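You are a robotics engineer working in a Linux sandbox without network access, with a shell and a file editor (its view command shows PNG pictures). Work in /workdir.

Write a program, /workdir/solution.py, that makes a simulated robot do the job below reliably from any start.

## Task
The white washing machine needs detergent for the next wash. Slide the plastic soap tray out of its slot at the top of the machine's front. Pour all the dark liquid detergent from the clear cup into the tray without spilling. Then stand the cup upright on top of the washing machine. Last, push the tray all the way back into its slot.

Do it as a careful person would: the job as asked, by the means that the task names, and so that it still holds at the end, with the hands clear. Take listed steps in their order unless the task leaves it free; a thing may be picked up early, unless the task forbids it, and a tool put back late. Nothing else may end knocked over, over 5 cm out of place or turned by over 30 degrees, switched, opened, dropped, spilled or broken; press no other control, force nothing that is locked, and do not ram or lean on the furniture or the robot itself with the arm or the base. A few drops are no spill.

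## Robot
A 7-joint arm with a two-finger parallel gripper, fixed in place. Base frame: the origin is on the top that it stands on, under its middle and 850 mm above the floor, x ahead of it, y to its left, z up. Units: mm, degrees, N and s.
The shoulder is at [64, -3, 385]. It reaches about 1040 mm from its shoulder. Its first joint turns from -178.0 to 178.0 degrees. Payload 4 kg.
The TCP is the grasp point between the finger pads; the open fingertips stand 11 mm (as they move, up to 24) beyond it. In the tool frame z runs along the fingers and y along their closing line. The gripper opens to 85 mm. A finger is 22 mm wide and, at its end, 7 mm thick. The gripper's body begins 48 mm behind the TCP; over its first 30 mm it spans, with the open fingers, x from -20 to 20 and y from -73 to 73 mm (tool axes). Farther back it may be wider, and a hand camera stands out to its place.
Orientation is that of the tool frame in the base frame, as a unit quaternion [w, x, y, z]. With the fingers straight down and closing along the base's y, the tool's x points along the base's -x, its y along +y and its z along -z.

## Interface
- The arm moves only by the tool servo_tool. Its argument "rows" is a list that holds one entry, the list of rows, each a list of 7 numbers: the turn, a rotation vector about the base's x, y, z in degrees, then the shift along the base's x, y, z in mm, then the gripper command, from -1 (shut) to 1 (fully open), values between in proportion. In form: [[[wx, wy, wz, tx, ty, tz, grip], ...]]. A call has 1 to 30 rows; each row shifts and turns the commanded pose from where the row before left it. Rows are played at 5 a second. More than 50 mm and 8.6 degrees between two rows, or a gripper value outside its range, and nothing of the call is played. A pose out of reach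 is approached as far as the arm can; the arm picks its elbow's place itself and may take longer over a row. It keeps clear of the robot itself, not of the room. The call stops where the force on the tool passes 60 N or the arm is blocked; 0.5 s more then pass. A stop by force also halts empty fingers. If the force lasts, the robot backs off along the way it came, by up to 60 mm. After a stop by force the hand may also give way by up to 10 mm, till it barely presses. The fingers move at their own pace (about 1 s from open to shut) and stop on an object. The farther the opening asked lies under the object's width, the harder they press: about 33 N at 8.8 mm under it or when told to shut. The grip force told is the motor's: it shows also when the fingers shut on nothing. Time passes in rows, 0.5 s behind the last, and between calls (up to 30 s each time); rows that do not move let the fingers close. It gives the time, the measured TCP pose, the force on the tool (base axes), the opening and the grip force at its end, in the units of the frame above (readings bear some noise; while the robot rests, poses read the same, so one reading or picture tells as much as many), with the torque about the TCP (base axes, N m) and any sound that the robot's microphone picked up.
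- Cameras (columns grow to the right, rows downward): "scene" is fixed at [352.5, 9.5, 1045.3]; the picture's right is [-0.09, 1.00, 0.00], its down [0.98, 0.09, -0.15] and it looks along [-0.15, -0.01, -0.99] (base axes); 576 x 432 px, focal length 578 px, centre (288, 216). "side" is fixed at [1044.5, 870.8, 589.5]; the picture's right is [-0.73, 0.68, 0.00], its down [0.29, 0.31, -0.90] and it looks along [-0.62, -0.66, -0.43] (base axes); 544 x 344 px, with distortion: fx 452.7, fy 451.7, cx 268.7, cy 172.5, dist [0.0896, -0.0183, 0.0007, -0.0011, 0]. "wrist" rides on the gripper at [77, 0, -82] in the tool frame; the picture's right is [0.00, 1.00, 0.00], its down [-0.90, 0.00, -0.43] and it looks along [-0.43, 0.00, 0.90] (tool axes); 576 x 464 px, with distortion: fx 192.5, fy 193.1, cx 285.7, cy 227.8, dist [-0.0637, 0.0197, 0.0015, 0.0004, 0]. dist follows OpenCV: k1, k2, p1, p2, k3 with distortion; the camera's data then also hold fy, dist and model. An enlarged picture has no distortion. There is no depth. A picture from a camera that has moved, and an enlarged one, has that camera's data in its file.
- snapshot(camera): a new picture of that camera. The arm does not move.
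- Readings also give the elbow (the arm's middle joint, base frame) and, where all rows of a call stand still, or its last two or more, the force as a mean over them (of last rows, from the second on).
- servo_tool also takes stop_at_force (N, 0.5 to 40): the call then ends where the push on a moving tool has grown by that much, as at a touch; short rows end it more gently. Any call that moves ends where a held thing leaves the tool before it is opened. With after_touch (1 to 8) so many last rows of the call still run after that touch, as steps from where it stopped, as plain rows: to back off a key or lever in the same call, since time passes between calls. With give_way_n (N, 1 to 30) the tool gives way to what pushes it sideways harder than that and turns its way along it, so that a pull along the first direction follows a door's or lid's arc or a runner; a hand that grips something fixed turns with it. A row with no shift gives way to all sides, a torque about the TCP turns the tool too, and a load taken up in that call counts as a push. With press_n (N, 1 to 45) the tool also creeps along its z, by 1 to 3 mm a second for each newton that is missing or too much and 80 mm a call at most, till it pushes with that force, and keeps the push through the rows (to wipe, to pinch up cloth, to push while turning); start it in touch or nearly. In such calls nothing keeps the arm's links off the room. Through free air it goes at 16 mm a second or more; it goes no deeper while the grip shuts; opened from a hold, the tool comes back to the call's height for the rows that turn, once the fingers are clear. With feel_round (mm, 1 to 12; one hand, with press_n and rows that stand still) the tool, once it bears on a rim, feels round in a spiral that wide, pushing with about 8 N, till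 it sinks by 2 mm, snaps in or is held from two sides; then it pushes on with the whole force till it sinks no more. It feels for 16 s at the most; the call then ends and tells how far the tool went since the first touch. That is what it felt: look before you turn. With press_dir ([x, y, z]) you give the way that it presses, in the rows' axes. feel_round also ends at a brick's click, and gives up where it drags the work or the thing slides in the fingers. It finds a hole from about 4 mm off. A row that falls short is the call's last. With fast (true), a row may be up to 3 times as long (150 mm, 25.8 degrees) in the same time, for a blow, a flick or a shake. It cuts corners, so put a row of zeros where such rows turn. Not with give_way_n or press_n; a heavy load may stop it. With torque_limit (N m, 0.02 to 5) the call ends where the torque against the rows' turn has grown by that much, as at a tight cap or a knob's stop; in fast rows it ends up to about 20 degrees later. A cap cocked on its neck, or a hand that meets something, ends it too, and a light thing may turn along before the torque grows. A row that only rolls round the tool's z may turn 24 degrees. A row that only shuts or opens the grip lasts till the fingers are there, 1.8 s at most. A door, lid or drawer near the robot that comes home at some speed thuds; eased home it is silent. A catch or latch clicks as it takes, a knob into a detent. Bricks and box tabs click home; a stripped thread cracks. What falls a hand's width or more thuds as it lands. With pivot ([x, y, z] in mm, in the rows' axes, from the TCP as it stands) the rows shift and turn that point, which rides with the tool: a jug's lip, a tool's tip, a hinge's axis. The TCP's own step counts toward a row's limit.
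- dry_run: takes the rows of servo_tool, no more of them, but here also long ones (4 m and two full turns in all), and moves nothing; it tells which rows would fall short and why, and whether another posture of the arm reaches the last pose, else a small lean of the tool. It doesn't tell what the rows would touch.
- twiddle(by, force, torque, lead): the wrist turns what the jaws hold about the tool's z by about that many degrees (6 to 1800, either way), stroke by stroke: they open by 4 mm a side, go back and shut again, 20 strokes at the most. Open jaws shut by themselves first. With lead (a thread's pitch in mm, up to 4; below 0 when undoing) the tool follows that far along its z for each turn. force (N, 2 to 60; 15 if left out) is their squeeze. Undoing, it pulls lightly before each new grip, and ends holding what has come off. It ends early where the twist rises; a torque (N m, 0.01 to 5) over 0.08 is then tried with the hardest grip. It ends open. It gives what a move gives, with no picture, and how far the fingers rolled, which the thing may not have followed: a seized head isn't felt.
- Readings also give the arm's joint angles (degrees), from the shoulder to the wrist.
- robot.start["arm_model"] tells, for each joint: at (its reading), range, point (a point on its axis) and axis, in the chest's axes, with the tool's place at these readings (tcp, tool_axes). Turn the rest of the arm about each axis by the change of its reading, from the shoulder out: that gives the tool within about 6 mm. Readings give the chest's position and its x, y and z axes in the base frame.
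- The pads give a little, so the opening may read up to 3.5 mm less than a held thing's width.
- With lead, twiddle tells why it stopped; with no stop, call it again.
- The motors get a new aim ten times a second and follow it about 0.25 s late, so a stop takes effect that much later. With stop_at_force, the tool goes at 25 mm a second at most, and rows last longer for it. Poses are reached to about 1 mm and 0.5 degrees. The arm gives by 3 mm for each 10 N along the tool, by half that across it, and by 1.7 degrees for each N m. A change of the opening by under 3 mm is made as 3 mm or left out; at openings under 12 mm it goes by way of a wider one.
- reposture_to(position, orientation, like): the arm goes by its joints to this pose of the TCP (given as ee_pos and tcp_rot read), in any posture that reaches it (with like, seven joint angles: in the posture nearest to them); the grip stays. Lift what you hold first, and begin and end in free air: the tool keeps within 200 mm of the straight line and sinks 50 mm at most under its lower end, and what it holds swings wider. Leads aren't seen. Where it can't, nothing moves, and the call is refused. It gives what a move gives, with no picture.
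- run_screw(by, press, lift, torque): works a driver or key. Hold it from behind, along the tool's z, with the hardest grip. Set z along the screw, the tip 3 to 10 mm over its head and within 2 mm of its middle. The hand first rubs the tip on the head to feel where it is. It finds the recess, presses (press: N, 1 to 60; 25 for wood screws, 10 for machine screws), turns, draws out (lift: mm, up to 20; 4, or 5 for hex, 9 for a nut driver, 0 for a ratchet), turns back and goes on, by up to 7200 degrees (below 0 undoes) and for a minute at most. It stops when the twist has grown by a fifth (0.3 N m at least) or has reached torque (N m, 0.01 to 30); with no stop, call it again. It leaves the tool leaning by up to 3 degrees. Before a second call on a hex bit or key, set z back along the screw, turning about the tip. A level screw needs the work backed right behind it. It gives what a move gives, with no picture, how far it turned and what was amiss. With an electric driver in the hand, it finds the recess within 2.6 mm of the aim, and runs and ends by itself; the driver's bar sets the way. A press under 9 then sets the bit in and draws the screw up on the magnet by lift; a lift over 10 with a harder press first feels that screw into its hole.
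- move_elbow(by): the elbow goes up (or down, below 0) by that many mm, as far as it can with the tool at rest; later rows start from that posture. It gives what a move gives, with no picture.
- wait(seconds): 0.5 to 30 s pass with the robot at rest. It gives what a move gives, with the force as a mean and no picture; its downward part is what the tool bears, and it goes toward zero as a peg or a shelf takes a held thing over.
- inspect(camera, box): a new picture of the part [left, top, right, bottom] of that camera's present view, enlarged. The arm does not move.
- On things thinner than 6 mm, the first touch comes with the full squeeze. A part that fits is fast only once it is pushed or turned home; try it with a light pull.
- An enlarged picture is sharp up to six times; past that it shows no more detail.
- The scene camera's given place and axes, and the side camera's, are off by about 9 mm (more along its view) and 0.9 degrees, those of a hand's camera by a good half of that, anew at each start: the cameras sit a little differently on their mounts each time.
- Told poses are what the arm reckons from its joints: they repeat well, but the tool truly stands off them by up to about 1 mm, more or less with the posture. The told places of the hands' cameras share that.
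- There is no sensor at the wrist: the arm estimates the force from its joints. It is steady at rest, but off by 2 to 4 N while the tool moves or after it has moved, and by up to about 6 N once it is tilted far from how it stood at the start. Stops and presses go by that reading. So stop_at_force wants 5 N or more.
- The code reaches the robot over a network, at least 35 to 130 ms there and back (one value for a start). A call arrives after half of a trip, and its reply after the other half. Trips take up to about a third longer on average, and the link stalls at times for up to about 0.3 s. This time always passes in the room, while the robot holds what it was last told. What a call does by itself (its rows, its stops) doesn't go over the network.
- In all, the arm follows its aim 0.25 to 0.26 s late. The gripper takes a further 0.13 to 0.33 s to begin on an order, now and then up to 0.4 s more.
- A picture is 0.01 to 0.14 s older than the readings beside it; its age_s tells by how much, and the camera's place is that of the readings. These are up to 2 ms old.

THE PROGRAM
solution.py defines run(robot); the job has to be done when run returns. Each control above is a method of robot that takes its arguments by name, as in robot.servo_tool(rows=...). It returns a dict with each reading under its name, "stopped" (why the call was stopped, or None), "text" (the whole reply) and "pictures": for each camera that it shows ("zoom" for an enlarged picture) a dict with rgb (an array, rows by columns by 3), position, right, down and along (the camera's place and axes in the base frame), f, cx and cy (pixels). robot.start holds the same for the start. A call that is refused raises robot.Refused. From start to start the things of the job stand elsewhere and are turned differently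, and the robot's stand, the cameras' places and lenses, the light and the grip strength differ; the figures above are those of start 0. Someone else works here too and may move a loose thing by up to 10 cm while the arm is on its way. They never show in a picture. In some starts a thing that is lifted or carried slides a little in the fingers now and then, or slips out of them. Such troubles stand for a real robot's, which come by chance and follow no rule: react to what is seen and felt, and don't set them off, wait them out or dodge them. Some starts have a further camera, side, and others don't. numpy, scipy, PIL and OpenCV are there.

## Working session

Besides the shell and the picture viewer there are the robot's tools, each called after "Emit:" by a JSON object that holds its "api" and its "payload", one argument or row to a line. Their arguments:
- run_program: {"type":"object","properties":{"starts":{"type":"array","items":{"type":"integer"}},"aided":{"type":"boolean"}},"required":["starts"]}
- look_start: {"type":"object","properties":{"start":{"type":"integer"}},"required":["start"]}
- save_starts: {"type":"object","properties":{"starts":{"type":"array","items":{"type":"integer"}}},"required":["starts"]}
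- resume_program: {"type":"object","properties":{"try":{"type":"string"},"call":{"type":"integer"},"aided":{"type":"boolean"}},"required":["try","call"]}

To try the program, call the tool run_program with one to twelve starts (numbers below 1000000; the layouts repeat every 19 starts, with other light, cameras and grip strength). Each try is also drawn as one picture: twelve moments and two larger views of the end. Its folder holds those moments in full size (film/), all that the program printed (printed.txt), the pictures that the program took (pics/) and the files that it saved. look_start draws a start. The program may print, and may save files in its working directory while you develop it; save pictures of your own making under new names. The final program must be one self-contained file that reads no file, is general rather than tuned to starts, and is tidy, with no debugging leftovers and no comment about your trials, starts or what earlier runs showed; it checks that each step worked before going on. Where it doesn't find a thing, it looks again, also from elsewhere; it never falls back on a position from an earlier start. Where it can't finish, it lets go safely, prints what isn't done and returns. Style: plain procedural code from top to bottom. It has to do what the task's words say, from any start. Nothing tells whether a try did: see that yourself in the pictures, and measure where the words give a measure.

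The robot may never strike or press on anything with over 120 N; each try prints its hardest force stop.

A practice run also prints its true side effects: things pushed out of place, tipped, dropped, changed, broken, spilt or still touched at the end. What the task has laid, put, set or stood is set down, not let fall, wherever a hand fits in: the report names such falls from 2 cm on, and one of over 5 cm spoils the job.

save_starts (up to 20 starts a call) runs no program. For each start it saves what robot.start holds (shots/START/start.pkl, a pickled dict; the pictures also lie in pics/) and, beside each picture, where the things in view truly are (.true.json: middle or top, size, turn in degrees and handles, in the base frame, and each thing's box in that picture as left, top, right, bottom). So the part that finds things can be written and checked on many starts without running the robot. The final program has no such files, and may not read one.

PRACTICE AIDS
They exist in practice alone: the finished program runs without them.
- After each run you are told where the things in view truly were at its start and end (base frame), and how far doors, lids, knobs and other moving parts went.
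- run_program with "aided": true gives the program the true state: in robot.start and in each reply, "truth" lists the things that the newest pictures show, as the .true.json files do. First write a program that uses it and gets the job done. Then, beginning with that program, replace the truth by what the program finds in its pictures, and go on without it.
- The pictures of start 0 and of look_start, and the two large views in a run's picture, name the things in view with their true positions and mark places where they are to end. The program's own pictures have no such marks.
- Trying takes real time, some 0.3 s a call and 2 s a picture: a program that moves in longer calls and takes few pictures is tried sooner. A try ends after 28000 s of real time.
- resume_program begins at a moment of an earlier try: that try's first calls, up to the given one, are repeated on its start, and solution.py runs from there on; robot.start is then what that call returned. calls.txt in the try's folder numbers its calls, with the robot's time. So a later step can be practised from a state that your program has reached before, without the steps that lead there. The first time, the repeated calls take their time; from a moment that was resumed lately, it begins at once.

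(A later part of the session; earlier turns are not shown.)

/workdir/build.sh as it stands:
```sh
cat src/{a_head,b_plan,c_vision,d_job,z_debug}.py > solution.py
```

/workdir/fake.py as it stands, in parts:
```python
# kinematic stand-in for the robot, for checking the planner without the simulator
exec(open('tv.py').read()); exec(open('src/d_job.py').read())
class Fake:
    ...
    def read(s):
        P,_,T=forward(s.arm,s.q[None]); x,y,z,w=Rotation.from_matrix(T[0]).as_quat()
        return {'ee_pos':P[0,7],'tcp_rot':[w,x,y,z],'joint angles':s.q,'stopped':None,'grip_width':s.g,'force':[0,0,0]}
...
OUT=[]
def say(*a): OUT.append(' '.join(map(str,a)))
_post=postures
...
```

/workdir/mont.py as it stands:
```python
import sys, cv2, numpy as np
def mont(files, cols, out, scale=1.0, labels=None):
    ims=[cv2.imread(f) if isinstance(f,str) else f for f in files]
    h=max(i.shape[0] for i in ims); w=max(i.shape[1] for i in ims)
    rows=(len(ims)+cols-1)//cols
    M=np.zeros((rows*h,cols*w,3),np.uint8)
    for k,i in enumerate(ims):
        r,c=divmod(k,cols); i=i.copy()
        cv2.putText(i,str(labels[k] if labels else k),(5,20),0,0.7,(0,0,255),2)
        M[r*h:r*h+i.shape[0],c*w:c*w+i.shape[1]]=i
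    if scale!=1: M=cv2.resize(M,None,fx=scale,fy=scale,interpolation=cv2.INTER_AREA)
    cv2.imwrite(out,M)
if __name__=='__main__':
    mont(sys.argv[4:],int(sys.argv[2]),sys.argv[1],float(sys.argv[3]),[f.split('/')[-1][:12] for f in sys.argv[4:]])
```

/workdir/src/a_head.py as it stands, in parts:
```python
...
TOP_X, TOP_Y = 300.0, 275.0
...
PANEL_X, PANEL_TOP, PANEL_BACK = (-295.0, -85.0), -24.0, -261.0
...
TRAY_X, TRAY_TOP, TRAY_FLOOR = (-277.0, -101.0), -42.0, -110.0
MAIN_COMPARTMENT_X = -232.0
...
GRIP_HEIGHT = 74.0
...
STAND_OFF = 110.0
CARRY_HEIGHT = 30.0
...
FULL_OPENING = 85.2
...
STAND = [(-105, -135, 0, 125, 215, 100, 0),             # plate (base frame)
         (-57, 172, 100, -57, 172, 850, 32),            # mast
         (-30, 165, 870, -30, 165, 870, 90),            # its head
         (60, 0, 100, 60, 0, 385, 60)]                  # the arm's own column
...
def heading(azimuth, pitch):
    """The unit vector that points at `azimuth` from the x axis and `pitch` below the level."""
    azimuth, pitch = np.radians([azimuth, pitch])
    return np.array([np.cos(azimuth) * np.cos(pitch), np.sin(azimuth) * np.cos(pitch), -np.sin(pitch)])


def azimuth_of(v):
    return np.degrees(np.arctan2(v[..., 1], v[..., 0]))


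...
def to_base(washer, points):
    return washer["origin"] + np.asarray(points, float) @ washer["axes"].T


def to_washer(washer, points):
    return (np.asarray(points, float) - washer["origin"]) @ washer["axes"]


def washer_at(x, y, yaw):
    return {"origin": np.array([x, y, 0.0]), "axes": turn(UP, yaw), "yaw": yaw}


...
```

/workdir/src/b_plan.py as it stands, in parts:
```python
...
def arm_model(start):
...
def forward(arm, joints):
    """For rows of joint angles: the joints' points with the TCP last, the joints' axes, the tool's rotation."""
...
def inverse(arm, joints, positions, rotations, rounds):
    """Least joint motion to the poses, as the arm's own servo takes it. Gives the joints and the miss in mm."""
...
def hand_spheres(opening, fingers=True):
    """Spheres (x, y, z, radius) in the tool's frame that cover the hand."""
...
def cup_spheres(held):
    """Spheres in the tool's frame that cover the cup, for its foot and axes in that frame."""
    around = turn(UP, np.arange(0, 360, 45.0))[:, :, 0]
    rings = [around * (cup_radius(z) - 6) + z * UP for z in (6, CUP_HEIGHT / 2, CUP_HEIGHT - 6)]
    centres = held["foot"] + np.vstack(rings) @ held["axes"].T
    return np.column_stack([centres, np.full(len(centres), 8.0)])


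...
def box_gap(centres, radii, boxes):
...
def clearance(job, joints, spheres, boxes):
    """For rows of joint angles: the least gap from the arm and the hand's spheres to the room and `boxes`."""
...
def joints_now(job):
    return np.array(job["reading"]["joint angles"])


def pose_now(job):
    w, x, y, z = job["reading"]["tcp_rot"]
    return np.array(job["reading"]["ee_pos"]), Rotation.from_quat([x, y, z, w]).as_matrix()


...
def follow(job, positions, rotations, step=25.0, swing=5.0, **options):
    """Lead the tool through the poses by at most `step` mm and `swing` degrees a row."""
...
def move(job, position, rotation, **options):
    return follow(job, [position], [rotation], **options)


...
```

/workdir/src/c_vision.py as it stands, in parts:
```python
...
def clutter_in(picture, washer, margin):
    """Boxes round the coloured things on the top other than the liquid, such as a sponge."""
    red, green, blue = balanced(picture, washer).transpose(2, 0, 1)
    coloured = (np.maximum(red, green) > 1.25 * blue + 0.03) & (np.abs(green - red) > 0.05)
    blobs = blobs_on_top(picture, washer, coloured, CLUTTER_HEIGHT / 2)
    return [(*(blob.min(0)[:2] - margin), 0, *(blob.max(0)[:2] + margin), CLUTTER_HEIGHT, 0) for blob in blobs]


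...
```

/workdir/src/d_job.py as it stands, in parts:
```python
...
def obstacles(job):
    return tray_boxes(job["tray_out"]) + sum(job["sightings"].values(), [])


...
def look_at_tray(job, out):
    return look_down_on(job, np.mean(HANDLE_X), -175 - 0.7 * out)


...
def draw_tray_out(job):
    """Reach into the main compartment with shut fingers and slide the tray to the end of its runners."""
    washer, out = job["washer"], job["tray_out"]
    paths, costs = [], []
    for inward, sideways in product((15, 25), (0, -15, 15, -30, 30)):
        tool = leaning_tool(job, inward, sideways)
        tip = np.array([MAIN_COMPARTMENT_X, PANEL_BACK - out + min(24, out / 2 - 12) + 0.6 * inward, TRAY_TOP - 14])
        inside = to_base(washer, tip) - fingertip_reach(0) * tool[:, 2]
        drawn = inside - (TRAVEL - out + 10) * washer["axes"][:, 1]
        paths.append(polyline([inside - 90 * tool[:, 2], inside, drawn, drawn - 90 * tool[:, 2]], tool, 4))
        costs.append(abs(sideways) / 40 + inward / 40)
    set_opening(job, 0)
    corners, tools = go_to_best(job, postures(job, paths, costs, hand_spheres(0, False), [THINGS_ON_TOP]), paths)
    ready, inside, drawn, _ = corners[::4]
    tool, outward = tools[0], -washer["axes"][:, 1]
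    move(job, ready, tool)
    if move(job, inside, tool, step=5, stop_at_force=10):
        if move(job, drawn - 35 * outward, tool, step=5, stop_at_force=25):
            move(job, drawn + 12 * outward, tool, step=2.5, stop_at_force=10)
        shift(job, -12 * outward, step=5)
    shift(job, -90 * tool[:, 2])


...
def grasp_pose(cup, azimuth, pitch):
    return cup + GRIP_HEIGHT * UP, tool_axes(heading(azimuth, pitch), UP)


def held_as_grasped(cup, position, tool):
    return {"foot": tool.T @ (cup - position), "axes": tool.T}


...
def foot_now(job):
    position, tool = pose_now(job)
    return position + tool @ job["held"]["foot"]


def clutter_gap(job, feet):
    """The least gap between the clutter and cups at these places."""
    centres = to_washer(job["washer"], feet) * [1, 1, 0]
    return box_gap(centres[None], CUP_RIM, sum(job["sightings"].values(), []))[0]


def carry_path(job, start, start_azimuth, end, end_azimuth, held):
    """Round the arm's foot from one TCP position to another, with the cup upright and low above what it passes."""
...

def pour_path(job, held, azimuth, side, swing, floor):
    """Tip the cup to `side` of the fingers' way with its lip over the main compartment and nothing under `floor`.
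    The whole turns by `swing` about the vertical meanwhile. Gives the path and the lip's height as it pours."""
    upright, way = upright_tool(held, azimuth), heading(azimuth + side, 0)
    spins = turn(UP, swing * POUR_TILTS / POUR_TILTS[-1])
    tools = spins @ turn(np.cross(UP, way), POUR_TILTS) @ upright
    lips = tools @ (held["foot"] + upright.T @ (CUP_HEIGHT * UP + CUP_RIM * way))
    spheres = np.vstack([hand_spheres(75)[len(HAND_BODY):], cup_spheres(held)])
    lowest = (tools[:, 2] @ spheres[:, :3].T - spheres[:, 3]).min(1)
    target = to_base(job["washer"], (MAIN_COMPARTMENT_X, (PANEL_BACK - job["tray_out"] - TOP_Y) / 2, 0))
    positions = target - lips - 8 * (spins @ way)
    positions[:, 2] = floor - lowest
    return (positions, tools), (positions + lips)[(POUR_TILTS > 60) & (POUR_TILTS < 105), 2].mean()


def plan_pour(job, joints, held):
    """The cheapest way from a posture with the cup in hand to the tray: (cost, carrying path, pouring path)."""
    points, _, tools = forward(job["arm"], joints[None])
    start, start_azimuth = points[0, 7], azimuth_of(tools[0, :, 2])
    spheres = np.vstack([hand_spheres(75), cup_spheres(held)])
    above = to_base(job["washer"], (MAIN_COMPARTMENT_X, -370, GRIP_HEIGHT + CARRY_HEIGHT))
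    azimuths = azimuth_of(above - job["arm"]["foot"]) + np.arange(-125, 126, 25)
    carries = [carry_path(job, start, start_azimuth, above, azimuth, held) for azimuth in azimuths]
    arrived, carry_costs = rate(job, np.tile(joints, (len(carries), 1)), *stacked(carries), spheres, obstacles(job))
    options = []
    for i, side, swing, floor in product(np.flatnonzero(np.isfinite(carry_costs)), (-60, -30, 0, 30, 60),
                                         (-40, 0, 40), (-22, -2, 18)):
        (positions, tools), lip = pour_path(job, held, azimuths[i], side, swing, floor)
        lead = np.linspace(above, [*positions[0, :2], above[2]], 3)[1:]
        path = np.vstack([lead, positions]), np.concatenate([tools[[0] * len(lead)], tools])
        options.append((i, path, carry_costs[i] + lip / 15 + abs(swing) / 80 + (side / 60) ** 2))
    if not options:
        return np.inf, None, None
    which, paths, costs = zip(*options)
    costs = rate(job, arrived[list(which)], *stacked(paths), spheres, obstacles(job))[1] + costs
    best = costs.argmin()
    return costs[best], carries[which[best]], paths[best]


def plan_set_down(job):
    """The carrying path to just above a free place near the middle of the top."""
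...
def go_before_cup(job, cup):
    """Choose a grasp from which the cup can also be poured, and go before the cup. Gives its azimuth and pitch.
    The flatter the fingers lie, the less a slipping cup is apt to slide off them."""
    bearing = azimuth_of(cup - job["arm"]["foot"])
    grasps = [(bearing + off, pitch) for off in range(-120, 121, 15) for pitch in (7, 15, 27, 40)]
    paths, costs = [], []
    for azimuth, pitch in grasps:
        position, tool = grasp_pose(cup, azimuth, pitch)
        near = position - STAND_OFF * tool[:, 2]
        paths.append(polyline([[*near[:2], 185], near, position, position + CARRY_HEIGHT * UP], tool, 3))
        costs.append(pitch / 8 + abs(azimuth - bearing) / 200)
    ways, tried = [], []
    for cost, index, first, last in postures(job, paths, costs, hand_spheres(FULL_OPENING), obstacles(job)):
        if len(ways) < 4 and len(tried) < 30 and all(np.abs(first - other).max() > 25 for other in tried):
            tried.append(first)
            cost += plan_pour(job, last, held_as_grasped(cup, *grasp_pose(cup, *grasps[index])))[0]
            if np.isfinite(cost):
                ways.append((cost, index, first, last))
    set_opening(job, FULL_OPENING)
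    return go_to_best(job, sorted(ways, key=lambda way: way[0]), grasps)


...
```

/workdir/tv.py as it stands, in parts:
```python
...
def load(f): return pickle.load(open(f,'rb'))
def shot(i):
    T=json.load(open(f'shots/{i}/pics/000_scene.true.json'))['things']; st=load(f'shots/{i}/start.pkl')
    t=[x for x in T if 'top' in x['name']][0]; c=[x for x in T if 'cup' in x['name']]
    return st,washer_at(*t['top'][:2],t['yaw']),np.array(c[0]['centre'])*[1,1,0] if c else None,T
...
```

```bash
cd /workdir && python3 - <<'E'
s=open('src/d_job.py').read()
s=s.replace("""        tip = np.array([MAIN_COMPARTMENT_X, PANEL_BACK - out + min(24, out / 2 - 12) + 0.6 * inward, TRAY_TOP - 14])
""","""        tip = (MAIN_COMPARTMENT_X, PANEL_BACK - out + min(24, out / 2 - 13) + 0.35 * inward, PANEL_TOP - 20)
""")
open('src/d_job.py','w').write(s)
E
time OMP_NUM_THREADS=1 python3 fake.py $(seq 0 18) | sed -E 's/robot .*cup \[[^]]*\]//' | cut -c1-200; sh build.sh
```

```text
0  pull_h 3.0(1.8); out 69 draw_t 2.0(0.6); go_bef 2.0(1.1); grasp -45 7 pour 0.3 z20 at [-30.   0.] push_t 1.9(0.4); n 24 3s
1  pull_h 2.9(1.8); out 69 draw_t 1.9(0.6); go_bef 1.9(1.0); grasp 30 7 pour 0.6 z19 at [-90. 120.] push_t 2.0(0.4); n 24 3s
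2  pull_h 2.5(0.5); out 69 draw_t 1.9(0.6); go_bef 1.9(1.0); grasp 45 7 pour 0.5 z20 at [  30. -180.] push_t 1.8(0.4); n 29 3s
3  pull_h 4.3(2.9); out 69 draw_t 1.9(0.6); go_bef 2.1(1.1); grasp 45 7 pour 0.3 z20 at [-90.   0.] push_t 3.8(0.8); n 28 3s
4  pull_h 3.5(1.8); out 69 draw_t 1.9(0.6); go_bef 2.0(1.1); grasp 45 7 pour 0.3 z20 at [-90. 120.] push_t 3.1(0.8); n 28 3s
5  pull_h 5.4(2.9); out 69 draw_t 2.3(0.6); go_bef 2.1(1.2); grasp 45 7 pour 0.1 z19 at [-30.   0.] push_t 4.8(1.1); n 27 3s
6  pull_h 3.0(1.8); out 69 draw_t 1.9(0.6); go_bef 2.0(1.0); grasp 60 7 pour 0.3 z20 at [30.  0.] push_t 2.9(0.8); n 28 3s
7  pull_h 2.9(1.8); out 69 draw_t 1.9(0.6); go_bef 2.1(1.1); grasp 45 7 pour 0.5 z20 at [-30.   0.] push_t 2.2(0.4); n 27 3s
8  pull_h 2.3(0.5); out 69 draw_t 1.9(0.6); go_bef 2.1(1.1); grasp 60 7 pour 0.1 z20 at [-90. 120.] push_t 1.5(0.0); n 27 3s
9  pull_h 2.4(0.5); out 69 draw_t 1.9(0.6); go_bef 1.6(0.9); grasp 0 7 pour 0.3 z20 at [-30.   0.] push_t 1.9(0.4); n 30 3s
10  pull_h 3.5(1.8); out 69 draw_t 1.9(0.6); go_bef 1.6(0.9); grasp 30 7 pour 0.7 z19 at [-30.   0.] push_t 3.1(0.8); n 30 3s
11  pull_h 9.4(7.0); out 19 pull_h 9.8(4.7); out 60 draw_t 2.7(0.6); go_bef 2.5(1.3); grasp -60 27 pour 3.2 z19 at [-150.  120.] push_t 3.8(0.7); n 30 4s
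12  pull_h 3.0(1.8); out 69 draw_t 1.9(0.6); go_bef 2.0(1.1); grasp 45 7 pour 0.2 z20 at [30.  0.] push_t 2.9(0.8); n 28 3s
13  pull_h 2.9(1.8); out 69 draw_t 1.9(0.6); go_bef 2.0(1.1); grasp 45 7 pour 0.8 z20 at [  90. -180.] push_t 1.9(0.4); n 27 3s
14  pull_h 2.5(0.5); out 69 draw_t 1.9(0.6); go_bef 2.0(1.0); grasp 60 7 pour 0.3 z20 at [-90.  60.] push_t 1.8(0.4); n 29 3s
15  pull_h 2.3(0.5); out 69 draw_t 1.9(0.6); go_bef 1.9(1.0); grasp 30 7 pour 0.6 z20 at [-150.    0.] push_t 1.5(0.0); n 27 3s
16  pull_h 4.3(2.9); out 69 draw_t 1.9(0.6); go_bef 1.7(0.9); grasp 30 7 pour 0.7 z20 at [-30. -60.] push_t 3.7(0.8); n 28 3s
17  pull_h 2.3(0.5); out 69 draw_t 1.9(0.6); go_bef 1.9(1.0); grasp 30 7 pour 0.6 z19 at [-150.    0.] push_t 1.5(0.0); n 25 3s
18  pull_h 3.7(1.8); out 69 draw_t 1.9(0.6); go_bef 1.6(0.9); grasp 30 7 pour 1.9 z19 at [-30.   0.] push_t 3.2(0.8); n 29 3s
real	0m30.461s
user	0m57.613s
sys	0m0.975s
```

Emit:
{"api": "run_program", "payload": {
  "starts": [11,30,49]
}}

```text
start 11: the program ran to its end; ended at 269 s after 125 calls; force stops 0; side effects: none; picture: runs/029_start11/film.png
truly, at the start (base frame, mm): apron washer soap drawer middle [193.0, 324.0, -80.0], slid to 0.0 (shut 0.0, open 200.0); blending cup middle [301.0, 165.0, 48.0], turned 97.0 degrees; apron washer top top [202.0, 53.0, 0.0], turned -135.0 degrees; apron washer program dial middle [0.0, 261.0, -73.0], turned to -0.0 degrees (shut 0.0, open 315.0); apron dryer start button middle [247.0, 524.0, -89.0], slid to -0.0 (shut 0.0, open 2.0)
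truly, at the end (base frame, mm): apron washer soap drawer middle [193.0, 324.0, -80.0], slid to 0.0 (shut 0.0, open 200.0); blending cup middle [310.0, 157.0, 48.0], turned 93.0 degrees; apron washer top top [202.0, 53.0, 0.0], turned -135.0 degrees; apron washer program dial middle [0.0, 261.0, -73.0], turned to -0.0 degrees (shut 0.0, open 315.0); apron dryer start button middle [247.0, 524.0, -89.0], slid to -0.0 (shut 0.0, open 2.0); sponge middle [173.0, -39.0, 16.0]
truly, parts that move: apron washer soap drawer slides from 0 (shut) to 200 (open) mm: 0 at the start, 0 to 200 on the way, 0 at the end; apron washer program dial turns from 0 (shut) to 315 (open) degrees: -0 at the start, -0 to -0 on the way, -0 at the end; apron dryer start button slides from 0 (shut) to 2 (open) mm: -0 at the start, -0 to -0 on the way, -0 at the end; apron washer power button slides from 0 (shut) to 2 (open) mm: -0 at the start, -0 to -0 on the way, -0 at the end; apron washer door turns from 0 (shut) to 130 (open) degrees: 0 at the start, 0 to 0 on the way, 0 at the end; apron dryer program dial turns from 0 (shut) to 315 (open) degrees: -0 at the start, -0 to -0 on the way, -0 at the end; apron dryer power button slides from 0 (shut) to 2 (open) mm: -0 at the start, -0 to -0 on the way, -0 at the end; apron washer start button slides from 0 (shut) to 2 (open) mm: -0 at the start, -0 to -0 on the way, -0 at the end
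fit_tray (16.5, 0.58); fit_tray (62.0, 0.76); fit_tray (200.5, 0.66); empty_cup_in (0.71, ([306.0, 153.1], 3)); fit_tray (200.0, 0.68); blueness 0.62; fit_tray (0.5, 0.58); The detergent is in the tray, the cup stands on the washer and the tray is shut.

start 30: the program ran to its end; ended at 265 s after 126 calls; force stops 0; side effects: none; picture: runs/029_start30/film.png
truly, at the start (base frame, mm): apron washer soap drawer middle [193.0, 324.0, -80.0], slid to 0.0 (shut 0.0, open 200.0); blending cup middle [301.0, 165.0, 48.0], turned 97.0 degrees; apron washer top top [202.0, 53.0, 0.0], turned -135.0 degrees; apron dryer start button middle [247.0, 524.0, -89.0], slid to -0.0 (shut 0.0, open 2.0); apron dryer power button middle [321.0, 598.0, -89.0], slid to -0.0 (shut 0.0, open 2.0); apron dryer program dial middle [425.0, 714.0, -73.0], turned to -0.0 degrees (shut 0.0, open 315.0)
truly, at the end (base frame, mm): apron washer soap drawer middle [193.0, 324.0, -80.0], slid to 0.0 (shut 0.0, open 200.0); blending cup middle [304.0, 158.0, 48.0], turned 66.0 degrees; apron washer top top [202.0, 53.0, 0.0], turned -135.0 degrees; apron washer program dial middle [0.0, 261.0, -73.0], turned to -0.0 degrees (shut 0.0, open 315.0); apron dryer start button middle [247.0, 524.0, -89.0], slid to -0.0 (shut 0.0, open 2.0); sponge middle [173.0, -39.0, 16.0]; apron dryer power button middle [321.0, 598.0, -89.0], slid to -0.0 (shut 0.0, open 2.0)
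truly, parts that move: apron washer soap drawer slides from 0 (shut) to 200 (open) mm: 0 at the start, 0 to 200 on the way, 0 at the end; apron dryer start button slides from 0 (shut) to 2 (open) mm: -0 at the start, -0 to -0 on the way, -0 at the end; apron dryer power button slides from 0 (shut) to 2 (open) mm: -0 at the start, -0 to -0 on the way, -0 at the end; apron dryer program dial turns from 0 (shut) to 315 (open) degrees: -0 at the start, -0 to -0 on the way, -0 at the end; apron washer program dial turns from 0 (shut) to 315 (open) degrees: -0 at the start, -0 to -0 on the way, -0 at the end; apron washer door turns from 0 (shut) to 130 (open) degrees: 0 at the start, 0 to 0 on the way, 0 at the end; apron washer power button slides from 0 (shut) to 2 (open) mm: -0 at the start, -0 to -0 on the way, -0 at the end; apron washer start button slides from 0 (shut) to 2 (open) mm: -0 at the start, -0 to -0 on the way, -0 at the end
fit_tray (22.5, 0.8); fit_tray (62.5, 0.78); fit_tray (200.0, 0.62); empty_cup_in (0.82, ([306.7, 152.7], 4)); fit_tray (200.0, 0.6); blueness 0.31; fit_tray (0.0, 0.64); The detergent is in the tray, the cup stands on the washer and the tray is shut.

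start 49: the program ran to its end; ended at 140 s after 75 calls; force stops 0; side effects: none; picture: runs/029_start49/film.png
truly, at the start (base frame, mm): apron washer soap drawer middle [193.0, 324.0, -80.0], slid to 0.0 (shut 0.0, open 200.0); blending cup middle [301.0, 165.0, 48.0], turned 97.0 degrees; apron washer top top [202.0, 53.0, 0.0], turned -135.0 degrees; sponge middle [173.0, -39.0, 16.0]
truly, at the end (base frame, mm): apron washer soap drawer middle [51.0, 466.0, -80.0], slid to 200.0 (shut 0.0, open 200.0); blending cup middle [301.0, 165.0, 48.0], turned 97.0 degrees; apron washer program dial middle [0.0, 261.0, -73.0], turned to -0.0 degrees (shut 0.0, open 315.0); apron dryer start button middle [247.0, 524.0, -89.0], slid to -0.0 (shut 0.0, open 2.0); apron dryer power button middle [321.0, 598.0, -89.0], slid to -0.0 (shut 0.0, open 2.0); apron washer power button middle [-103.0, 146.0, -89.0], slid to -0.0 (shut 0.0, open 2.0)
truly, parts that move: apron washer soap drawer slides from 0 (shut) to 200 (open) mm: 0 at the start, 0 to 200 on the way, 200 at the end; apron dryer start button slides from 0 (shut) to 2 (open) mm: -0 at the start, -0 to -0 on the way, -0 at the end; apron washer program dial turns from 0 (shut) to 315 (open) degrees: -0 at the start, -0 to -0 on the way, -0 at the end; apron dryer power button slides from 0 (shut) to 2 (open) mm: -0 at the start, -0 to -0 on the way, -0 at the end; apron washer power button slides from 0 (shut) to 2 (open) mm: -0 at the start, -0 to -0 on the way, -0 at the end; apron washer start button slides from 0 (shut) to 2 (open) mm: -0 at the start, -0 to -0 on the way, -0 at the end; apron washer door turns from 0 (shut) to 130 (open) degrees: 0 at the start, 0 to 0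 on the way, 0 at the end; apron dryer program dial turns from 0 (shut) to 315 (open) degrees: -0 at the start, -0 to -0 on the way, -0 at the end
fit_tray (9.0, 0.69); fit_tray (23.0, 0.86); fit_tray (64.5, 0.79); fit_tray (200.0, 0.58); Stopped: the arm has no clear way to where it must work. Not done, or not seen to be done: pour the detergent, stand the cup on the washer, push the tray in.
```

```bash
cd /workdir && tail -12 runs/029_start49/log.txt | cut -c1-200; ls runs/029_start49/*.pkl; python3 - <<'E'
exec(open('tv.py').read())
for d in ('runs/029_start49','runs/029_start30','runs/029_start11'):
    fs=sorted(glob.glob(d+'/k*.pkl'))
    for f in fs:
        if 'find_cup' in f or 'take_cup' in f or f==fs[-1]:
            k=load(f); print(f,{c:np.round(v).tolist() for c,v in k['job']['sightings'].items()})
E
grep -n "go_before\|cup_in" runs/029_start30/log.txt runs/029_start11/log.txt
```

```text
#67 131.9 open_tray/measure_tray repos p[-189.7, -314.9, 175.0] F[2, 0, 0] w0.0/16.0 q[80, 33, -4, 111, 4, 36, 49] dev 3   
#68 134.3 measure_tray/set_opening servo p[-189.9, -315.3, 175.3] F[2, 0, 0] w85.1/0.1 q[80, 33, -4, 111, 4, 36, 49]   
#69 135.1 open_tray/measure_tray servo p[-189.9, -315.3, 175.3] F[1, 0, 0] w85.1/0.0 q[80, 33, -4, 111, 4, 36, 49]   
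#70 picture k005 wrist
   > fit_tray (200.0, 0.58)
#71 136.0 take_cup/find_cup servo p[-189.9, -315.3, 175.3] F[2, 0, 0] w85.1/0.0 q[80, 33, -4, 111, 4, 36, 49]   
#72 picture k006 scene
   > cup_in None
#73 136.9 take_cup/find_cup servo p[-189.9, -315.3, 175.3] F[2, 0, 0] w85.1/0.1 q[80, 33, -4, 111, 4, 36, 49]   
#74 picture k007 wrist
   > cup_in ([302.0, 165.8], [-151.2, -8.4])
#75 139.6 go_before_cup/set_opening servo p[-189.9, -315.3, 175.3] F[2, 0, 0] w85.1/0.2 q[80, 33, -4, 111, 4, 36, 49]   cpu 1.4
runs/029_start49/k001_locate_washer_wrist.pkl
runs/029_start49/k002_measure_tray_wrist.pkl
runs/029_start49/k003_measure_tray_wrist.pkl
runs/029_start49/k004_measure_tray_wrist.pkl
runs/029_start49/k005_measure_tray_wrist.pkl
runs/029_start49/k006_find_cup_scene.pkl
runs/029_start49/k007_find_cup_wrist.pkl
runs/029_start49/k006_find_cup_scene.pkl {'wrist': [[24.0, -5.0, 0.0, 106.0, 44.0, 33.0, 0.0]]}
runs/029_start49/k007_find_cup_wrist.pkl {'wrist': [[24.0, -5.0, 0.0, 106.0, 44.0, 33.0, 0.0]], 'scene': []}
runs/029_start30/k005_find_cup_scene.pkl {'wrist': []}
runs/029_start30/k006_take_cup_wrist.pkl {'wrist': [], 'scene': []}
runs/029_start30/k007_take_cup_wrist.pkl {'wrist': [[24.0, 4.0, 0.0, 145.0, 98.0, 33.0, 0.0]], 'scene': []}
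runs/029_start30/k008_take_cup_wrist.pkl {'wrist': [[21.0, 4.0, 0.0, 145.0, 101.0, 33.0, 0.0]], 'scene': []}
runs/029_start30/k009_take_cup_wrist.pkl {'wrist': [[18.0, 4.0, 0.0, 145.0, 101.0, 33.0, 0.0]], 'scene': []}
runs/029_start30/k016_measure_tray_wrist.pkl {'wrist': [[21.0, 7.0, 0.0, 151.0, 98.0, 33.0, 0.0]], 'scene': [[13.0, -13.0, 0.0, 153.0, 106.0, 33.0, 0.0]]}
runs/029_start11/k005_find_cup_scene.pkl {'wrist': []}
runs/029_start11/k006_take_cup_wrist.pkl {'wrist': [], 'scene': [[28.0, -25.0, 0.0, 177.0, 88.0, 33.0, 0.0]]}
runs/029_start11/k007_take_cup_wrist.pkl {'wrist': [[24.0, 4.0, 0.0, 154.0, 89.0, 33.0, 0.0]], 'scene': [[28.0, -25.0, 0.0, 177.0, 88.0, 33.0, 0.0]]}
runs/029_start11/k008_take_cup_wrist.pkl {'wrist': [[21.0, -2.0, 0.0, 109.0, 83.0, 33.0, 0.0]], 'scene': [[28.0, -25.0, 0.0, 177.0, 88.0, 33.0, 0.0]]}
runs/029_start11/k009_take_cup_wrist.pkl {'wrist': [[18.0, -2.0, 0.0, 103.0, 83.0, 33.0, 0.0]], 'scene': [[28.0, -25.0, 0.0, 177.0, 88.0, 33.0, 0.0]]}
runs/029_start11/k016_measure_tray_wrist.pkl {'wrist': [[21.0, 1.0, 0.0, 151.0, 86.0, 33.0, 0.0]], 'scene': [[28.0, -25.0, 0.0, 177.0, 88.0, 33.0, 0.0]]}
runs/029_start30/log.txt:71:   > cup_in ([301.0, 162.8], [-151.6, -6.9])
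runs/029_start30/log.txt:72:#58 111.2 go_before_cup/set_opening servo p[-190.2, -314.6, 174.9] F[1, -2, 1] w85.3/0.1 q[79, 33, -4, 111, 4, 36, 49]   cpu 1.4
runs/029_start30/log.txt:74:#59 114.0 take_cup/go_before_cup repos p[-207.8, -521.3, 180.1] F[0, -2, 2] w85.3/0.0 q[80, 40, -18, 113, -23, -4, 26] dev 4   
runs/029_start30/log.txt:75:#60 116.8 take_cup/go_before_cup repos p[-257.8, -517.9, 191.1] F[1, -2, 0] w85.3/0.1 q[81, 47, -32, 115, -57, -43, 10] dev 2   
runs/029_start30/log.txt:76:#61 119.5 take_cup/go_before_cup repos p[-232.0, -358.5, 196.5] F[0, -3, -2] w85.3/0.0 q[82, 53, -46, 117, -89, -82, -9] dev 3   
runs/029_start30/log.txt:77:#62 121.8 take_cup/go_before_cup repos p[-118.9, -99.0, 184.8] F[2, -1, -1] w85.3/0.0 q[74, 67, -46, 125, -119, -98, -24] dev 4   
runs/029_start30/log.txt:78:   > go_before_cup [-26.0, 27.0]
runs/029_start30/log.txt:81:   > cup_in ([306.2, 162.1], [-154.9, -2.8])
runs/029_start30/log.txt:85:   > cup_in ([304.6, 163.2], [-154.4, -4.7])
runs/029_start30/log.txt:89:   > cup_in ([306.3, 162.2], [-155.0, -2.7])
runs/029_start30/log.txt:93:   > cup_in ([303.2, 163.4], [-153.6, -5.8])
runs/029_start30/log.txt:123:   > cup_in None
runs/029_start30/log.txt:126:   > empty_cup_in (0.82, ([306.7, 152.7], 4))
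runs/029_start11/log.txt:69:   > cup_in ([284.5, 166.2], [-139.5, -25.9])
runs/029_start11/log.txt:70:#56 109.0 go_before_cup/set_opening servo p[-190.0, -315.0, 174.4] F[0, 3, 0] w84.8/0.2 q[79, 33, -4, 112, 3, 36, 50]   cpu 1.1
runs/029_start11/log.txt:72:#57 111.6 take_cup/go_before_cup repos p[-267.7, -450.0, 183.3] F[0, 0, -1] w84.8/0.1 q[77, 37, -10, 111, -31, 6, 37] dev 1   
runs/029_start11/log.txt:73:#58 114.1 take_cup/go_before_cup repos p[-370.3, -401.2, 188.8] F[0, 1, -1] w84.8/0.1 q[74, 42, -14, 111, -65, -22, 24] dev 1   
runs/029_start11/log.txt:74:#59 116.7 take_cup/go_before_cup repos p[-335.2, -233.3, 162.0] F[0, 4, 0] w84.8/0.1 q[71, 46, -21, 110, -101, -52, 12] dev 1   
runs/029_start11/log.txt:75:#60 119.2 take_cup/go_before_cup repos p[-151.4, -109.6, 184.8] F[1, 4, -2] w84.8/0.0 q[68, 51, -27, 110, -135, -80, 0] dev 0   
runs/029_start11/log.txt:76:   > go_before_cup [-54.0, 40.0]
runs/029_start11/log.txt:79:   > cup_in ([303.2, 162.8], [-150.3, -10.3])
runs/029_start11/log.txt:83:   > cup_in ([302.2, 162.8], [-149.6, -10.9])
runs/029_start11/log.txt:87:   > cup_in ([300.7, 164.4], [-149.6, -13.2])
runs/029_start11/log.txt:91:   > cup_in ([301.0, 164.2], [-149.8, -12.8])
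runs/029_start11/log.txt:122:   > cup_in None
runs/029_start11/log.txt:125:   > empty_cup_in (0.71, ([306.0, 153.1], 3))
```

```bash
cd /workdir && cat > t15.py <<'E'
exec(open('fake.py').read().split("if __name__")[0])
k=load('runs/029_start49/k007_find_cup_wrist.pkl'); st=shot(49)[0]
job=k['job']; rb=Fake(st); rb.q=np.array(k['r']['joint angles']); job['robot']=rb; job['reading']=rb.read(); job['aim']=pose_now(job)
_pp=plan_pour
def plan_pour(job,joints,held):
    r=_pp(job,joints,held); print('plan_pour',joints.round(),r[0]); return r
def postures(job,paths,costs,*a):
    w=_post(job,paths,costs,*a); print(len(w)); return w
try: print(go_before_cup(job,np.array([302,165.8,0])))
except RuntimeError as e: print(e)
E
OMP_NUM_THREADS=1 python3 t15.py
```

```text
188
plan_pour [  83.   80.    4.   98. -139.  -82.    4.] inf
plan_pour [  85.   83.   19.   88.   23.   84. -159.] inf
plan_pour [  88.   66.    5.  121. -125.  -55.   -4.] inf
plan_pour [  90.   85.   43.   85.   -4.   84. -136.] inf
plan_pour [  64.   78.  -22.  103. -123.  -93.  -12.] inf
plan_pour [  73.   72.  -22.  131. -101.  -78.  -27.] inf
plan_pour [  85.   60.   25.  111.   15.   51. -148.] inf
plan_pour [ 75.  71. -19. 131.  79.  76. 153.] inf
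plan_pour [ 98.  95.  62.  85. 160. -88.  61.] inf
plan_pour [  49.   68.  -41.  127. -103.  -84.  -20.] inf
plan_pour [  38.   67.  -35.  102. -130.  -84.  -12.] inf
plan_pour [ 100.   98.   66.   86.  -23.   90. -115.] inf
the arm has no clear way to where it must work
```

```bash
cd /workdir && cat >> t15.py <<'E'
_rate=rate
def rate(job, joints, positions, rotations, spheres, boxes):
    arm, count, length = job["arm"], *positions.shape[:2]
    r=_rate(job, joints, positions, rotations, spheres, boxes)
    if count==11:
        for i in range(count):
            q=joints[i:i+1]; why='ok'
            for k in range(length):
                a,miss=inverse(arm,q,positions[i:i+1,k],rotations[i:i+1,k],3)
                g=clearance(job,a,spheres,boxes)[0]
                if miss[0]>2: why='miss'
                elif not ((a > arm["range"][:, 0] + 5) & (a < arm["range"][:, 1] - 5)).all(): why='lim'
                elif np.abs(a-q).max()>25: why='jump'
                elif g<4: why='gap %.0f stand %.0f'%(g,clearance(job,a,spheres,[])[0])
                q=a
                if why!='ok': break
            print('   ',i,k,why,q[0].round())
    else: print('pour opts',count,np.isfinite(r[1]).sum())
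    return r
held=held_as_grasped(np.array([302,165.8,0]),*grasp_pose(np.array([302,165.8,0]),0,27))
for q in ([ 64,78,-22,103,-123,-93,-12],[73,72,-22,131,-101,-78,-27]):
    q=np.array(q,float); T=forward(job['arm'],q[None])[2][0]; pitch=np.degrees(np.arcsin(-T[2,2])); print(azimuth_of(T[:,2]),pitch)
    held=held_as_grasped(np.array([302,165.8,0]),*grasp_pose(np.array([302,165.8,0]),0,pitch))
    plan_pour(job,q,held)
E
OMP_NUM_THREADS=1 python3 t15.py | tail -n +15
```

```text
-55.44022330790355 14.915107650796033
    0 12 lim [  81.   85.  -25.   66. -123. -112.    9.]
    1 19 lim [ 100.   86.  -27.   62. -109. -113.   18.]
    2 19 gap 3 stand 3 [ 101.   81.  -27.   88.  -97. -103.    8.]
    3 18 gap 3 stand 3 [101.  79. -24. 111. -82. -99.  -5.]
    4 15 gap 0 stand 0 [  99.   81.  -19.  125.  -74. -100.  -19.]
    5 10 gap 2 stand 2 [ 93.  82. -19. 127. -84. -97. -26.]
    6 8 gap -6 stand -6 [ 91.  84. -18. 129. -85. -96. -30.]
    7 7 gap -18 stand -18 [ 91.  85. -17. 132. -84. -96. -35.]
    8 6 gap -20 stand -20 [ 91.  86. -16. 134. -85. -95. -37.]
    9 5 gap -14 stand -14 [ 89.  86. -17. 133. -88. -94. -37.]
    10 4 gap 3 stand 3 [ 87.  84. -18. 130. -93. -92. -35.]
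plan_pour [  64.   78.  -22.  103. -123.  -93.  -12.] inf
-26.227766769384797 27.267816280595767
    0 19 lim [  94.   85.  -27.   47. -124. -114.   19.]
    1 21 ok [  98.   79.  -29.   68. -113. -103.   18.]
    2 21 ok [ 99.  73. -29.  93. -97. -93.  12.]
    3 21 ok [100.  70. -26. 116. -76. -87.   2.]
    4 11 gap 4 stand 4 [ 89.  73. -20. 135. -73. -88. -21.]
    5 7 lim [ 86.  76. -18. 140. -75. -88. -32.]
    6 4 lim [ 83.  76. -19. 140. -83. -85. -35.]
    7 3 lim [ 82.  77. -19. 141. -84. -84. -36.]
    8 3 lim [ 84.  79. -18. 143. -81. -85. -40.]
    9 2 lim [ 82.  77. -19. 141. -86. -82. -38.]
    10 2 lim [ 83.  78. -18. 143. -83. -83. -41.]
pour opts 135 0
plan_pour [  73.   72.  -22.  131. -101.  -78.  -27.] inf
```

```bash
cd /workdir && cat > t16.py <<'E'
exec(open('fake.py').read().split("if __name__")[0])
k=load('runs/029_start49/k007_find_cup_wrist.pkl'); st=shot(49)[0]
job=k['job']; rb=Fake(st); rb.q=np.array(k['r']['joint angles']); job['robot']=rb; job['reading']=rb.read(); job['aim']=pose_now(job)
arm=job['arm']
def why(q,positions,rotations,spheres,boxes):
    q=q[None]; gm=99
    for k in range(len(positions)):
        a,miss=inverse(arm,q,positions[k][None],rotations[k][None],3); g=clearance(job,a,spheres,boxes)[0]; w='ok'; gm=min(g,gm)
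        if miss[0]>2: w='miss'
        elif not ((a > arm["range"][:, 0] + 5) & (a < arm["range"][:, 1] - 5)).all(): w='lim'
        elif np.abs(a-q).max()>25: w='jump'
        elif g<4: w='gap'
        q=a
        if w!='ok': break
    return w,k,round(gm),q[0].round()
cup=np.array([302,165.8,0])
q=np.array([73,72,-22,131,-101,-78,-27.]); P,_,T=forward(arm,q[None]); held=held_as_grasped(cup,*grasp_pose(cup,0,27))
spheres = np.vstack([hand_spheres(75), cup_spheres(held)])
above = to_base(job["washer"], (MAIN_COMPARTMENT_X, -370, GRIP_HEIGHT + CARRY_HEIGHT))
for off in (-100,-75,-50):
    az=azimuth_of(above - job["arm"]["foot"])+off
    r=why(q,*carry_path(job,P[0,7],azimuth_of(T[0,:,2]),above,az,held),spheres,obstacles(job)); print(off,r)
    for side in (-90,-75,-60,-30,0,30,60,90):
      for swing in (-40,0,40):
        (positions, tools), lip = pour_path(job, held, az, side, swing, -2)
        lead = np.linspace(above, [*positions[0, :2], above[2]], 3)[1:]
        path = np.vstack([lead, positions]), np.concatenate([tools[[0] * len(lead)], tools])
        w=why(r[3],*path,spheres,obstacles(job))
        if swing==0 or w[0]=='ok': print('    ',side,swing,round(lip),w)
E
OMP_NUM_THREADS=1 python3 t16.py
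```

```text
-100 ('ok', 21, 12, array([  98.,   79.,  -29.,   68., -113., -103.,   18.]))
     -90 0 35 ('gap', 6, 1, array([ 102.,   82.,  -22.,   69., -104.,  -96.,  -10.]))
     -75 0 25 ('gap', 8, 3, array([102.,  76., -22.,  83., -98., -85., -33.]))
     -60 0 18 ('gap', 2, 3, array([ 101.,   86.,  -27.,   52., -111., -105.,   27.]))
     -30 0 12 ('gap', 1, 0, array([ 102.,   83.,  -29.,   55., -113., -107.,   25.]))
     0 0 13 ('gap', 1, -1, array([ 103.,   81.,  -30.,   60., -114., -107.,   21.]))
     30 0 12 ('gap', 1, 0, array([ 102.,   80.,  -30.,   66., -115., -106.,   16.]))
     60 0 18 ('gap', 2, 3, array([ 101.,   82.,  -30.,   71., -115., -102.,   11.]))
     90 0 35 ('lim', 7, 10, array([  97.,   89.,  -33.,   55., -119., -115.,   52.]))
-75 ('ok', 21, 10, array([100.,  73., -29.,  93., -97., -93.,  12.]))
     -90 0 35 ('gap', 5, 2, array([102.,  77., -25.,  92., -88., -89., -11.]))
     -75 0 25 ('gap', 2, 3, array([102.,  79., -28.,  81., -96., -93.,  18.]))
     -60 0 18 ('gap', 1, 2, array([102.,  75., -29.,  83., -98., -95.,  18.]))
     -30 0 12 ('gap', 0, 4, array([102.,  74., -30.,  89., -99., -94.,  13.]))
     0 0 13 ('gap', 0, 3, array([102.,  74., -30.,  92., -99., -94.,  11.]))
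     30 0 12 ('gap', 1, -1, array([ 104.,   74.,  -31.,   95., -101.,  -95.,    7.]))
     60 0 18 ('gap', 1, 3, array([ 102.,   73.,  -31.,  100., -100.,  -94.,    4.]))
     90 0 35 ('gap', 10, 3, array([ 101.,   91.,  -29.,   66., -108., -112.,   74.]))
-50 ('ok', 21, 9, array([100.,  71., -26., 116., -76., -88.,   2.]))
     -90 0 35 ('gap', 2, 3, array([102.,  75., -26., 106., -76., -87.,   7.]))
     -75 0 25 ('gap', 1, 3, array([102.,  71., -27., 108., -79., -88.,   8.]))
     -60 0 18 ('gap', 1, 0, array([103.,  71., -28., 109., -80., -89.,   7.]))
     -30 0 12 ('gap', 0, 3, array([102.,  71., -28., 114., -79., -89.,   2.]))
     0 0 13 ('gap', 0, 2, array([103.,  71., -28., 117., -79., -90.,   0.]))
     30 0 12 ('gap', 0, 4, array([102.,  71., -27., 119., -78., -90.,  -2.]))
     60 0 18 ('gap', 2, 1, array([102.,  76., -25., 122., -75., -91.,  -9.]))
     90 0 35 ('gap', 5, 4, array([102.,  75., -23., 113., -84., -88.,  20.]))
```

```bash
cd /workdir && python3 - <<'E'
s=open('src/d_job.py').read()
s=s.replace('''def pour_path(job, held, azimuth, side, swing, floor):
    """Tip the cup to `side` of the fingers' way with its lip over the main compartment and nothing under `floor`.
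    The whole turns by `swing` about the vertical meanwhile. Gives the path and the lip's height as it pours."""''','''def pour_path(held, target, azimuth, side, swing, floor):
    """Tip the cup to `side` of the fingers' way with its lip over `target` and nothing under `floor`.
    The whole turns by `swing` about the vertical meanwhile. Gives the path and the lip's height as it pours."""''')
s=s.replace('''    target = to_base(job["washer"], (MAIN_COMPARTMENT_X, (PANEL_BACK - job["tray_out"] - TOP_Y) / 2, 0))
''','')
s=s.replace('''    above = to_base(job["washer"], (MAIN_COMPARTMENT_X, -370, GRIP_HEIGHT + CARRY_HEIGHT))
''','''    middle = (PANEL_BACK - job["tray_out"] - TOP_Y) / 2
    above = to_base(job["washer"], (MAIN_COMPARTMENT_X, middle + 25, GRIP_HEIGHT + CARRY_HEIGHT))
''')
s=s.replace('''    for i, side, swing, floor in product(np.flatnonzero(np.isfinite(carry_costs)), (-60, -30, 0, 30, 60),
                                         (-40, 0, 40), (-22, -2, 18)):
        (positions, tools), lip = pour_path(job, held, azimuths[i], side, swing, floor)
''','''    for i, inward, side, swing, floor in product(np.flatnonzero(np.isfinite(carry_costs)), (0, 35),
                                                 (-60, -30, 0, 30, 60), (-40, 0, 40), (-22, -2, 18)):
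        target = to_base(job["washer"], (MAIN_COMPARTMENT_X, middle + inward, 0))
        (positions, tools), lip = pour_path(held, target, azimuths[i], side, swing, floor)
''')
s=s.replace("carry_costs[i] + lip / 15 + abs(swing) / 80 + (side / 60) ** 2))","carry_costs[i] + lip / 15 + inward / 35 + abs(swing) / 80 + (side / 60) ** 2))")
s=s.replace("if len(ways) < 4 and len(tried) < 30 and all(np.abs(first - other).max() > 25 for other in tried):","if len(ways) < 5 and len(tried) < 40 and all(np.abs(first - other).max() > 18 for other in tried):")
open('src/d_job.py','w').write(s)
E
cat > t17.py <<'E'
# planning benchmark: cups moved by up to 100 mm, noisy washer pose, refined cup place and posture
exec(open('fake.py').read().split("if __name__")[0])
def f(a):
    i,seed=a; st,W,c,T=shot(i); OUT.clear(); rg=np.random.default_rng(seed+100*i)
    W=washer_at(*(W['origin'][:2]+rg.normal(size=2)*2.5),W['yaw']+rg.normal()*.3)
    rb=Fake(st); job={"robot": rb, "reading": st, "arm": arm_model(st), "opening": FULL_OPENING,"tray_out": 200.0, "sightings": {}, "pushes":0,'washer':W}
    job['aim']=pose_now(job); job['sightings']['scene']=clutter_in(st['pictures']['scene'],W,25)
    c0=c
    while True:
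        c=c0+(heading(rg.uniform(0,360),0)*rg.uniform(0,100) if seed else 0)
        w=to_washer(W,c)
        if not seed or (abs(w[0])<262 and abs(w[1])<237 and clutter_gap(job,[c])>-20 and box_gap(c[None,None],45,STAND[:1])[0]>0): break
    say(i,seed,'cup',w[:2].round()); t0=time.time()
    try:
        look_at_tray(job,200)
        az,pitch=go_before_cup(job,c); c=c+[*rg.normal(size=2)*8,0]; rb.q=rb.q+rg.normal(size=7)*1.5; job['reading']=rb.read(); job['aim']=pose_now(job)
        p,T=grasp_pose(c,az,pitch); say('grasp',round(az-azimuth_of(c-job['arm']['foot'])),pitch)
        move(job,p-STAND_OFF*T[:,2],T); move(job,p,T); held=held_as_grasped(c,p,T); job["held"]=held
        cost,carry,tip=plan_pour(job,joints_now(job),held); say('pour %.1f z%.0f'%(cost,tip[0][-4,2]))
        follow(job,*carry); follow(job,*tip); follow(job,tip[0][::-1],tip[1][::-1])
        follow(job,*plan_set_down(job)); say('at',to_washer(W,foot_now(job))[:2].round())
    except (RuntimeError,TypeError) as e: say('FAIL',e)
    say('%.0fs'%(time.time()-t0))
    return ' '.join(OUT)
if __name__=='__main__':
    from multiprocessing import Pool
    with Pool(2) as P:
        for l in P.imap(f,[(int(i),s) for i in sys.argv[2:] for s in range(int(sys.argv[1]))]): print(l,flush=True)
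E
time OMP_NUM_THREADS=1 python3 t17.py 24 11 | cut -c1-150
```

```text
11 0 cup [-149.   -6.] go_bef 2.5(1.3); grasp -73 27 pour 3.6 z20 at [-150.    0.] 2s
11 1 cup [-157.   35.] go_bef 2.2(1.2); grasp -73 27 pour 2.4 z20 at [-150.  120.] 2s
11 2 cup [-165.  -49.] go_bef 2.9(1.3); grasp -76 27 pour 3.3 z20 at [-150.    0.] 2s
11 3 cup [-228.  -42.] go_bef 2.6(1.2); grasp -90 27 pour 5.2 z60 at [-150.    0.] 2s
11 4 cup [-115.   26.] go_bef 2.4(1.3); grasp -73 27 pour 3.5 z20 at [-150.    0.] 2s
11 5 cup [-131.  -86.] go_bef 4.6(2.5); grasp -121 27 pour 5.6 z59 at [-150.    0.] 2s
11 6 cup [-142.  -67.] go_bef 3.7(2.4); grasp -107 27 pour 3.1 z20 at [-150.    0.] 2s
11 7 cup [-61. -12.] go_bef 3.4(1.5); grasp -119 27 pour 2.8 z20 at [-150.    0.] 2s
11 8 cup [-87.   3.] go_bef 2.9(1.4); grasp -90 27 pour 2.7 z19 at [-150.    0.] 2s
11 9 cup [-143.   -2.] go_bef 2.5(1.3); grasp -77 27 pour 3.1 z20 at [-150.    0.] 2s
11 10 cup [-201.   41.] go_bef 2.1(1.2); grasp -59 27 pour 2.6 z20 at [-150.   60.] 2s
11 11 cup [-94.   0.] go_bef 2.9(1.4); grasp -91 27 pour 2.6 z19 at [-150.    0.] 2s
11 12 cup [-112.  -22.] go_bef 3.0(1.4); grasp -90 27 pour 3.0 z20 at [-150.    0.] 2s
11 13 cup [-104.    8.] go_bef 2.8(1.4); grasp -76 27 pour 2.6 z20 at [-150.   60.] 2s
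11 14 cup [-104.   56.] go_bef 2.4(1.3); grasp -77 27 pour 2.9 z20 at [-150.   60.] 2s
11 15 cup [-202.   42.] go_bef 2.2(1.2); grasp -60 27 pour 3.0 z20 at [-150.  120.] 2s
11 16 cup [-179.   57.] go_bef 2.1(1.2); grasp -76 27 pour 5.1 z60 at [-150.    0.] 2s
11 17 cup [-190.  -78.] go_bef 3.7(2.3); grasp -76 27 pour 5.1 z59 at [-150.    0.] 2s
11 18 cup [-156.    2.] go_bef 2.4(1.3); grasp -92 27 pour 3.0 z20 at [-150.    0.] 2s
11 19 cup [-241.    8.] go_bef 2.2(1.2); grasp -76 27 pour 2.7 z20 at [-150.  120.] 2s
11 20 cup [-144.   -3.] go_bef 2.5(1.3); grasp -76 27 pour 3.6 z20 at [-150.    0.] 2s
11 21 cup [-133.  -52.] go_bef 3.5(2.4); grasp -92 40 pour 7.6 z60 at [-150.    0.] 2s
11 22 cup [-220.   17.] go_bef 2.2(1.2); grasp -57 27 pour 2.9 z19 at [-150.  120.] 2s
11 23 cup [-137.  -24.] go_bef 2.8(1.3); grasp -76 27 pour 3.2 z20 at [-150.    0.] 2s
real	0m23.862s
user	0m46.103s
sys	0m0.579s
```

```bash
cd /workdir && time OMP_NUM_THREADS=1 python3 t17.py 14 0 1 2 3 4 5 6 7 8 9 10 12 13 14 15 16 17 18 > v/bench.txt; grep -c . v/bench.txt; grep "FAIL\|route" v/bench.txt | cut -c1-160; grep -o "grasp -\?[0-9]* [0-9]*" v/bench.txt | awk '{print $3}' | sort | uniq -c; grep -o " z[0-9]*" v/bench.txt | sort | uniq -c; grep -o "pour [0-9]*" v/bench.txt | sort | uniq -c
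```

```text
252
    252 7
     16  z18
     67  z19
    169  z20
      2 pour 
    235 pour 0
     12 pour 1
      3 pour 2
real	3m0.456s
user	5m47.712s
sys	0m9.188s
```

```bash
cd /workdir && sh build.sh && cp -r src src_v2
```

```text
(no output)
```

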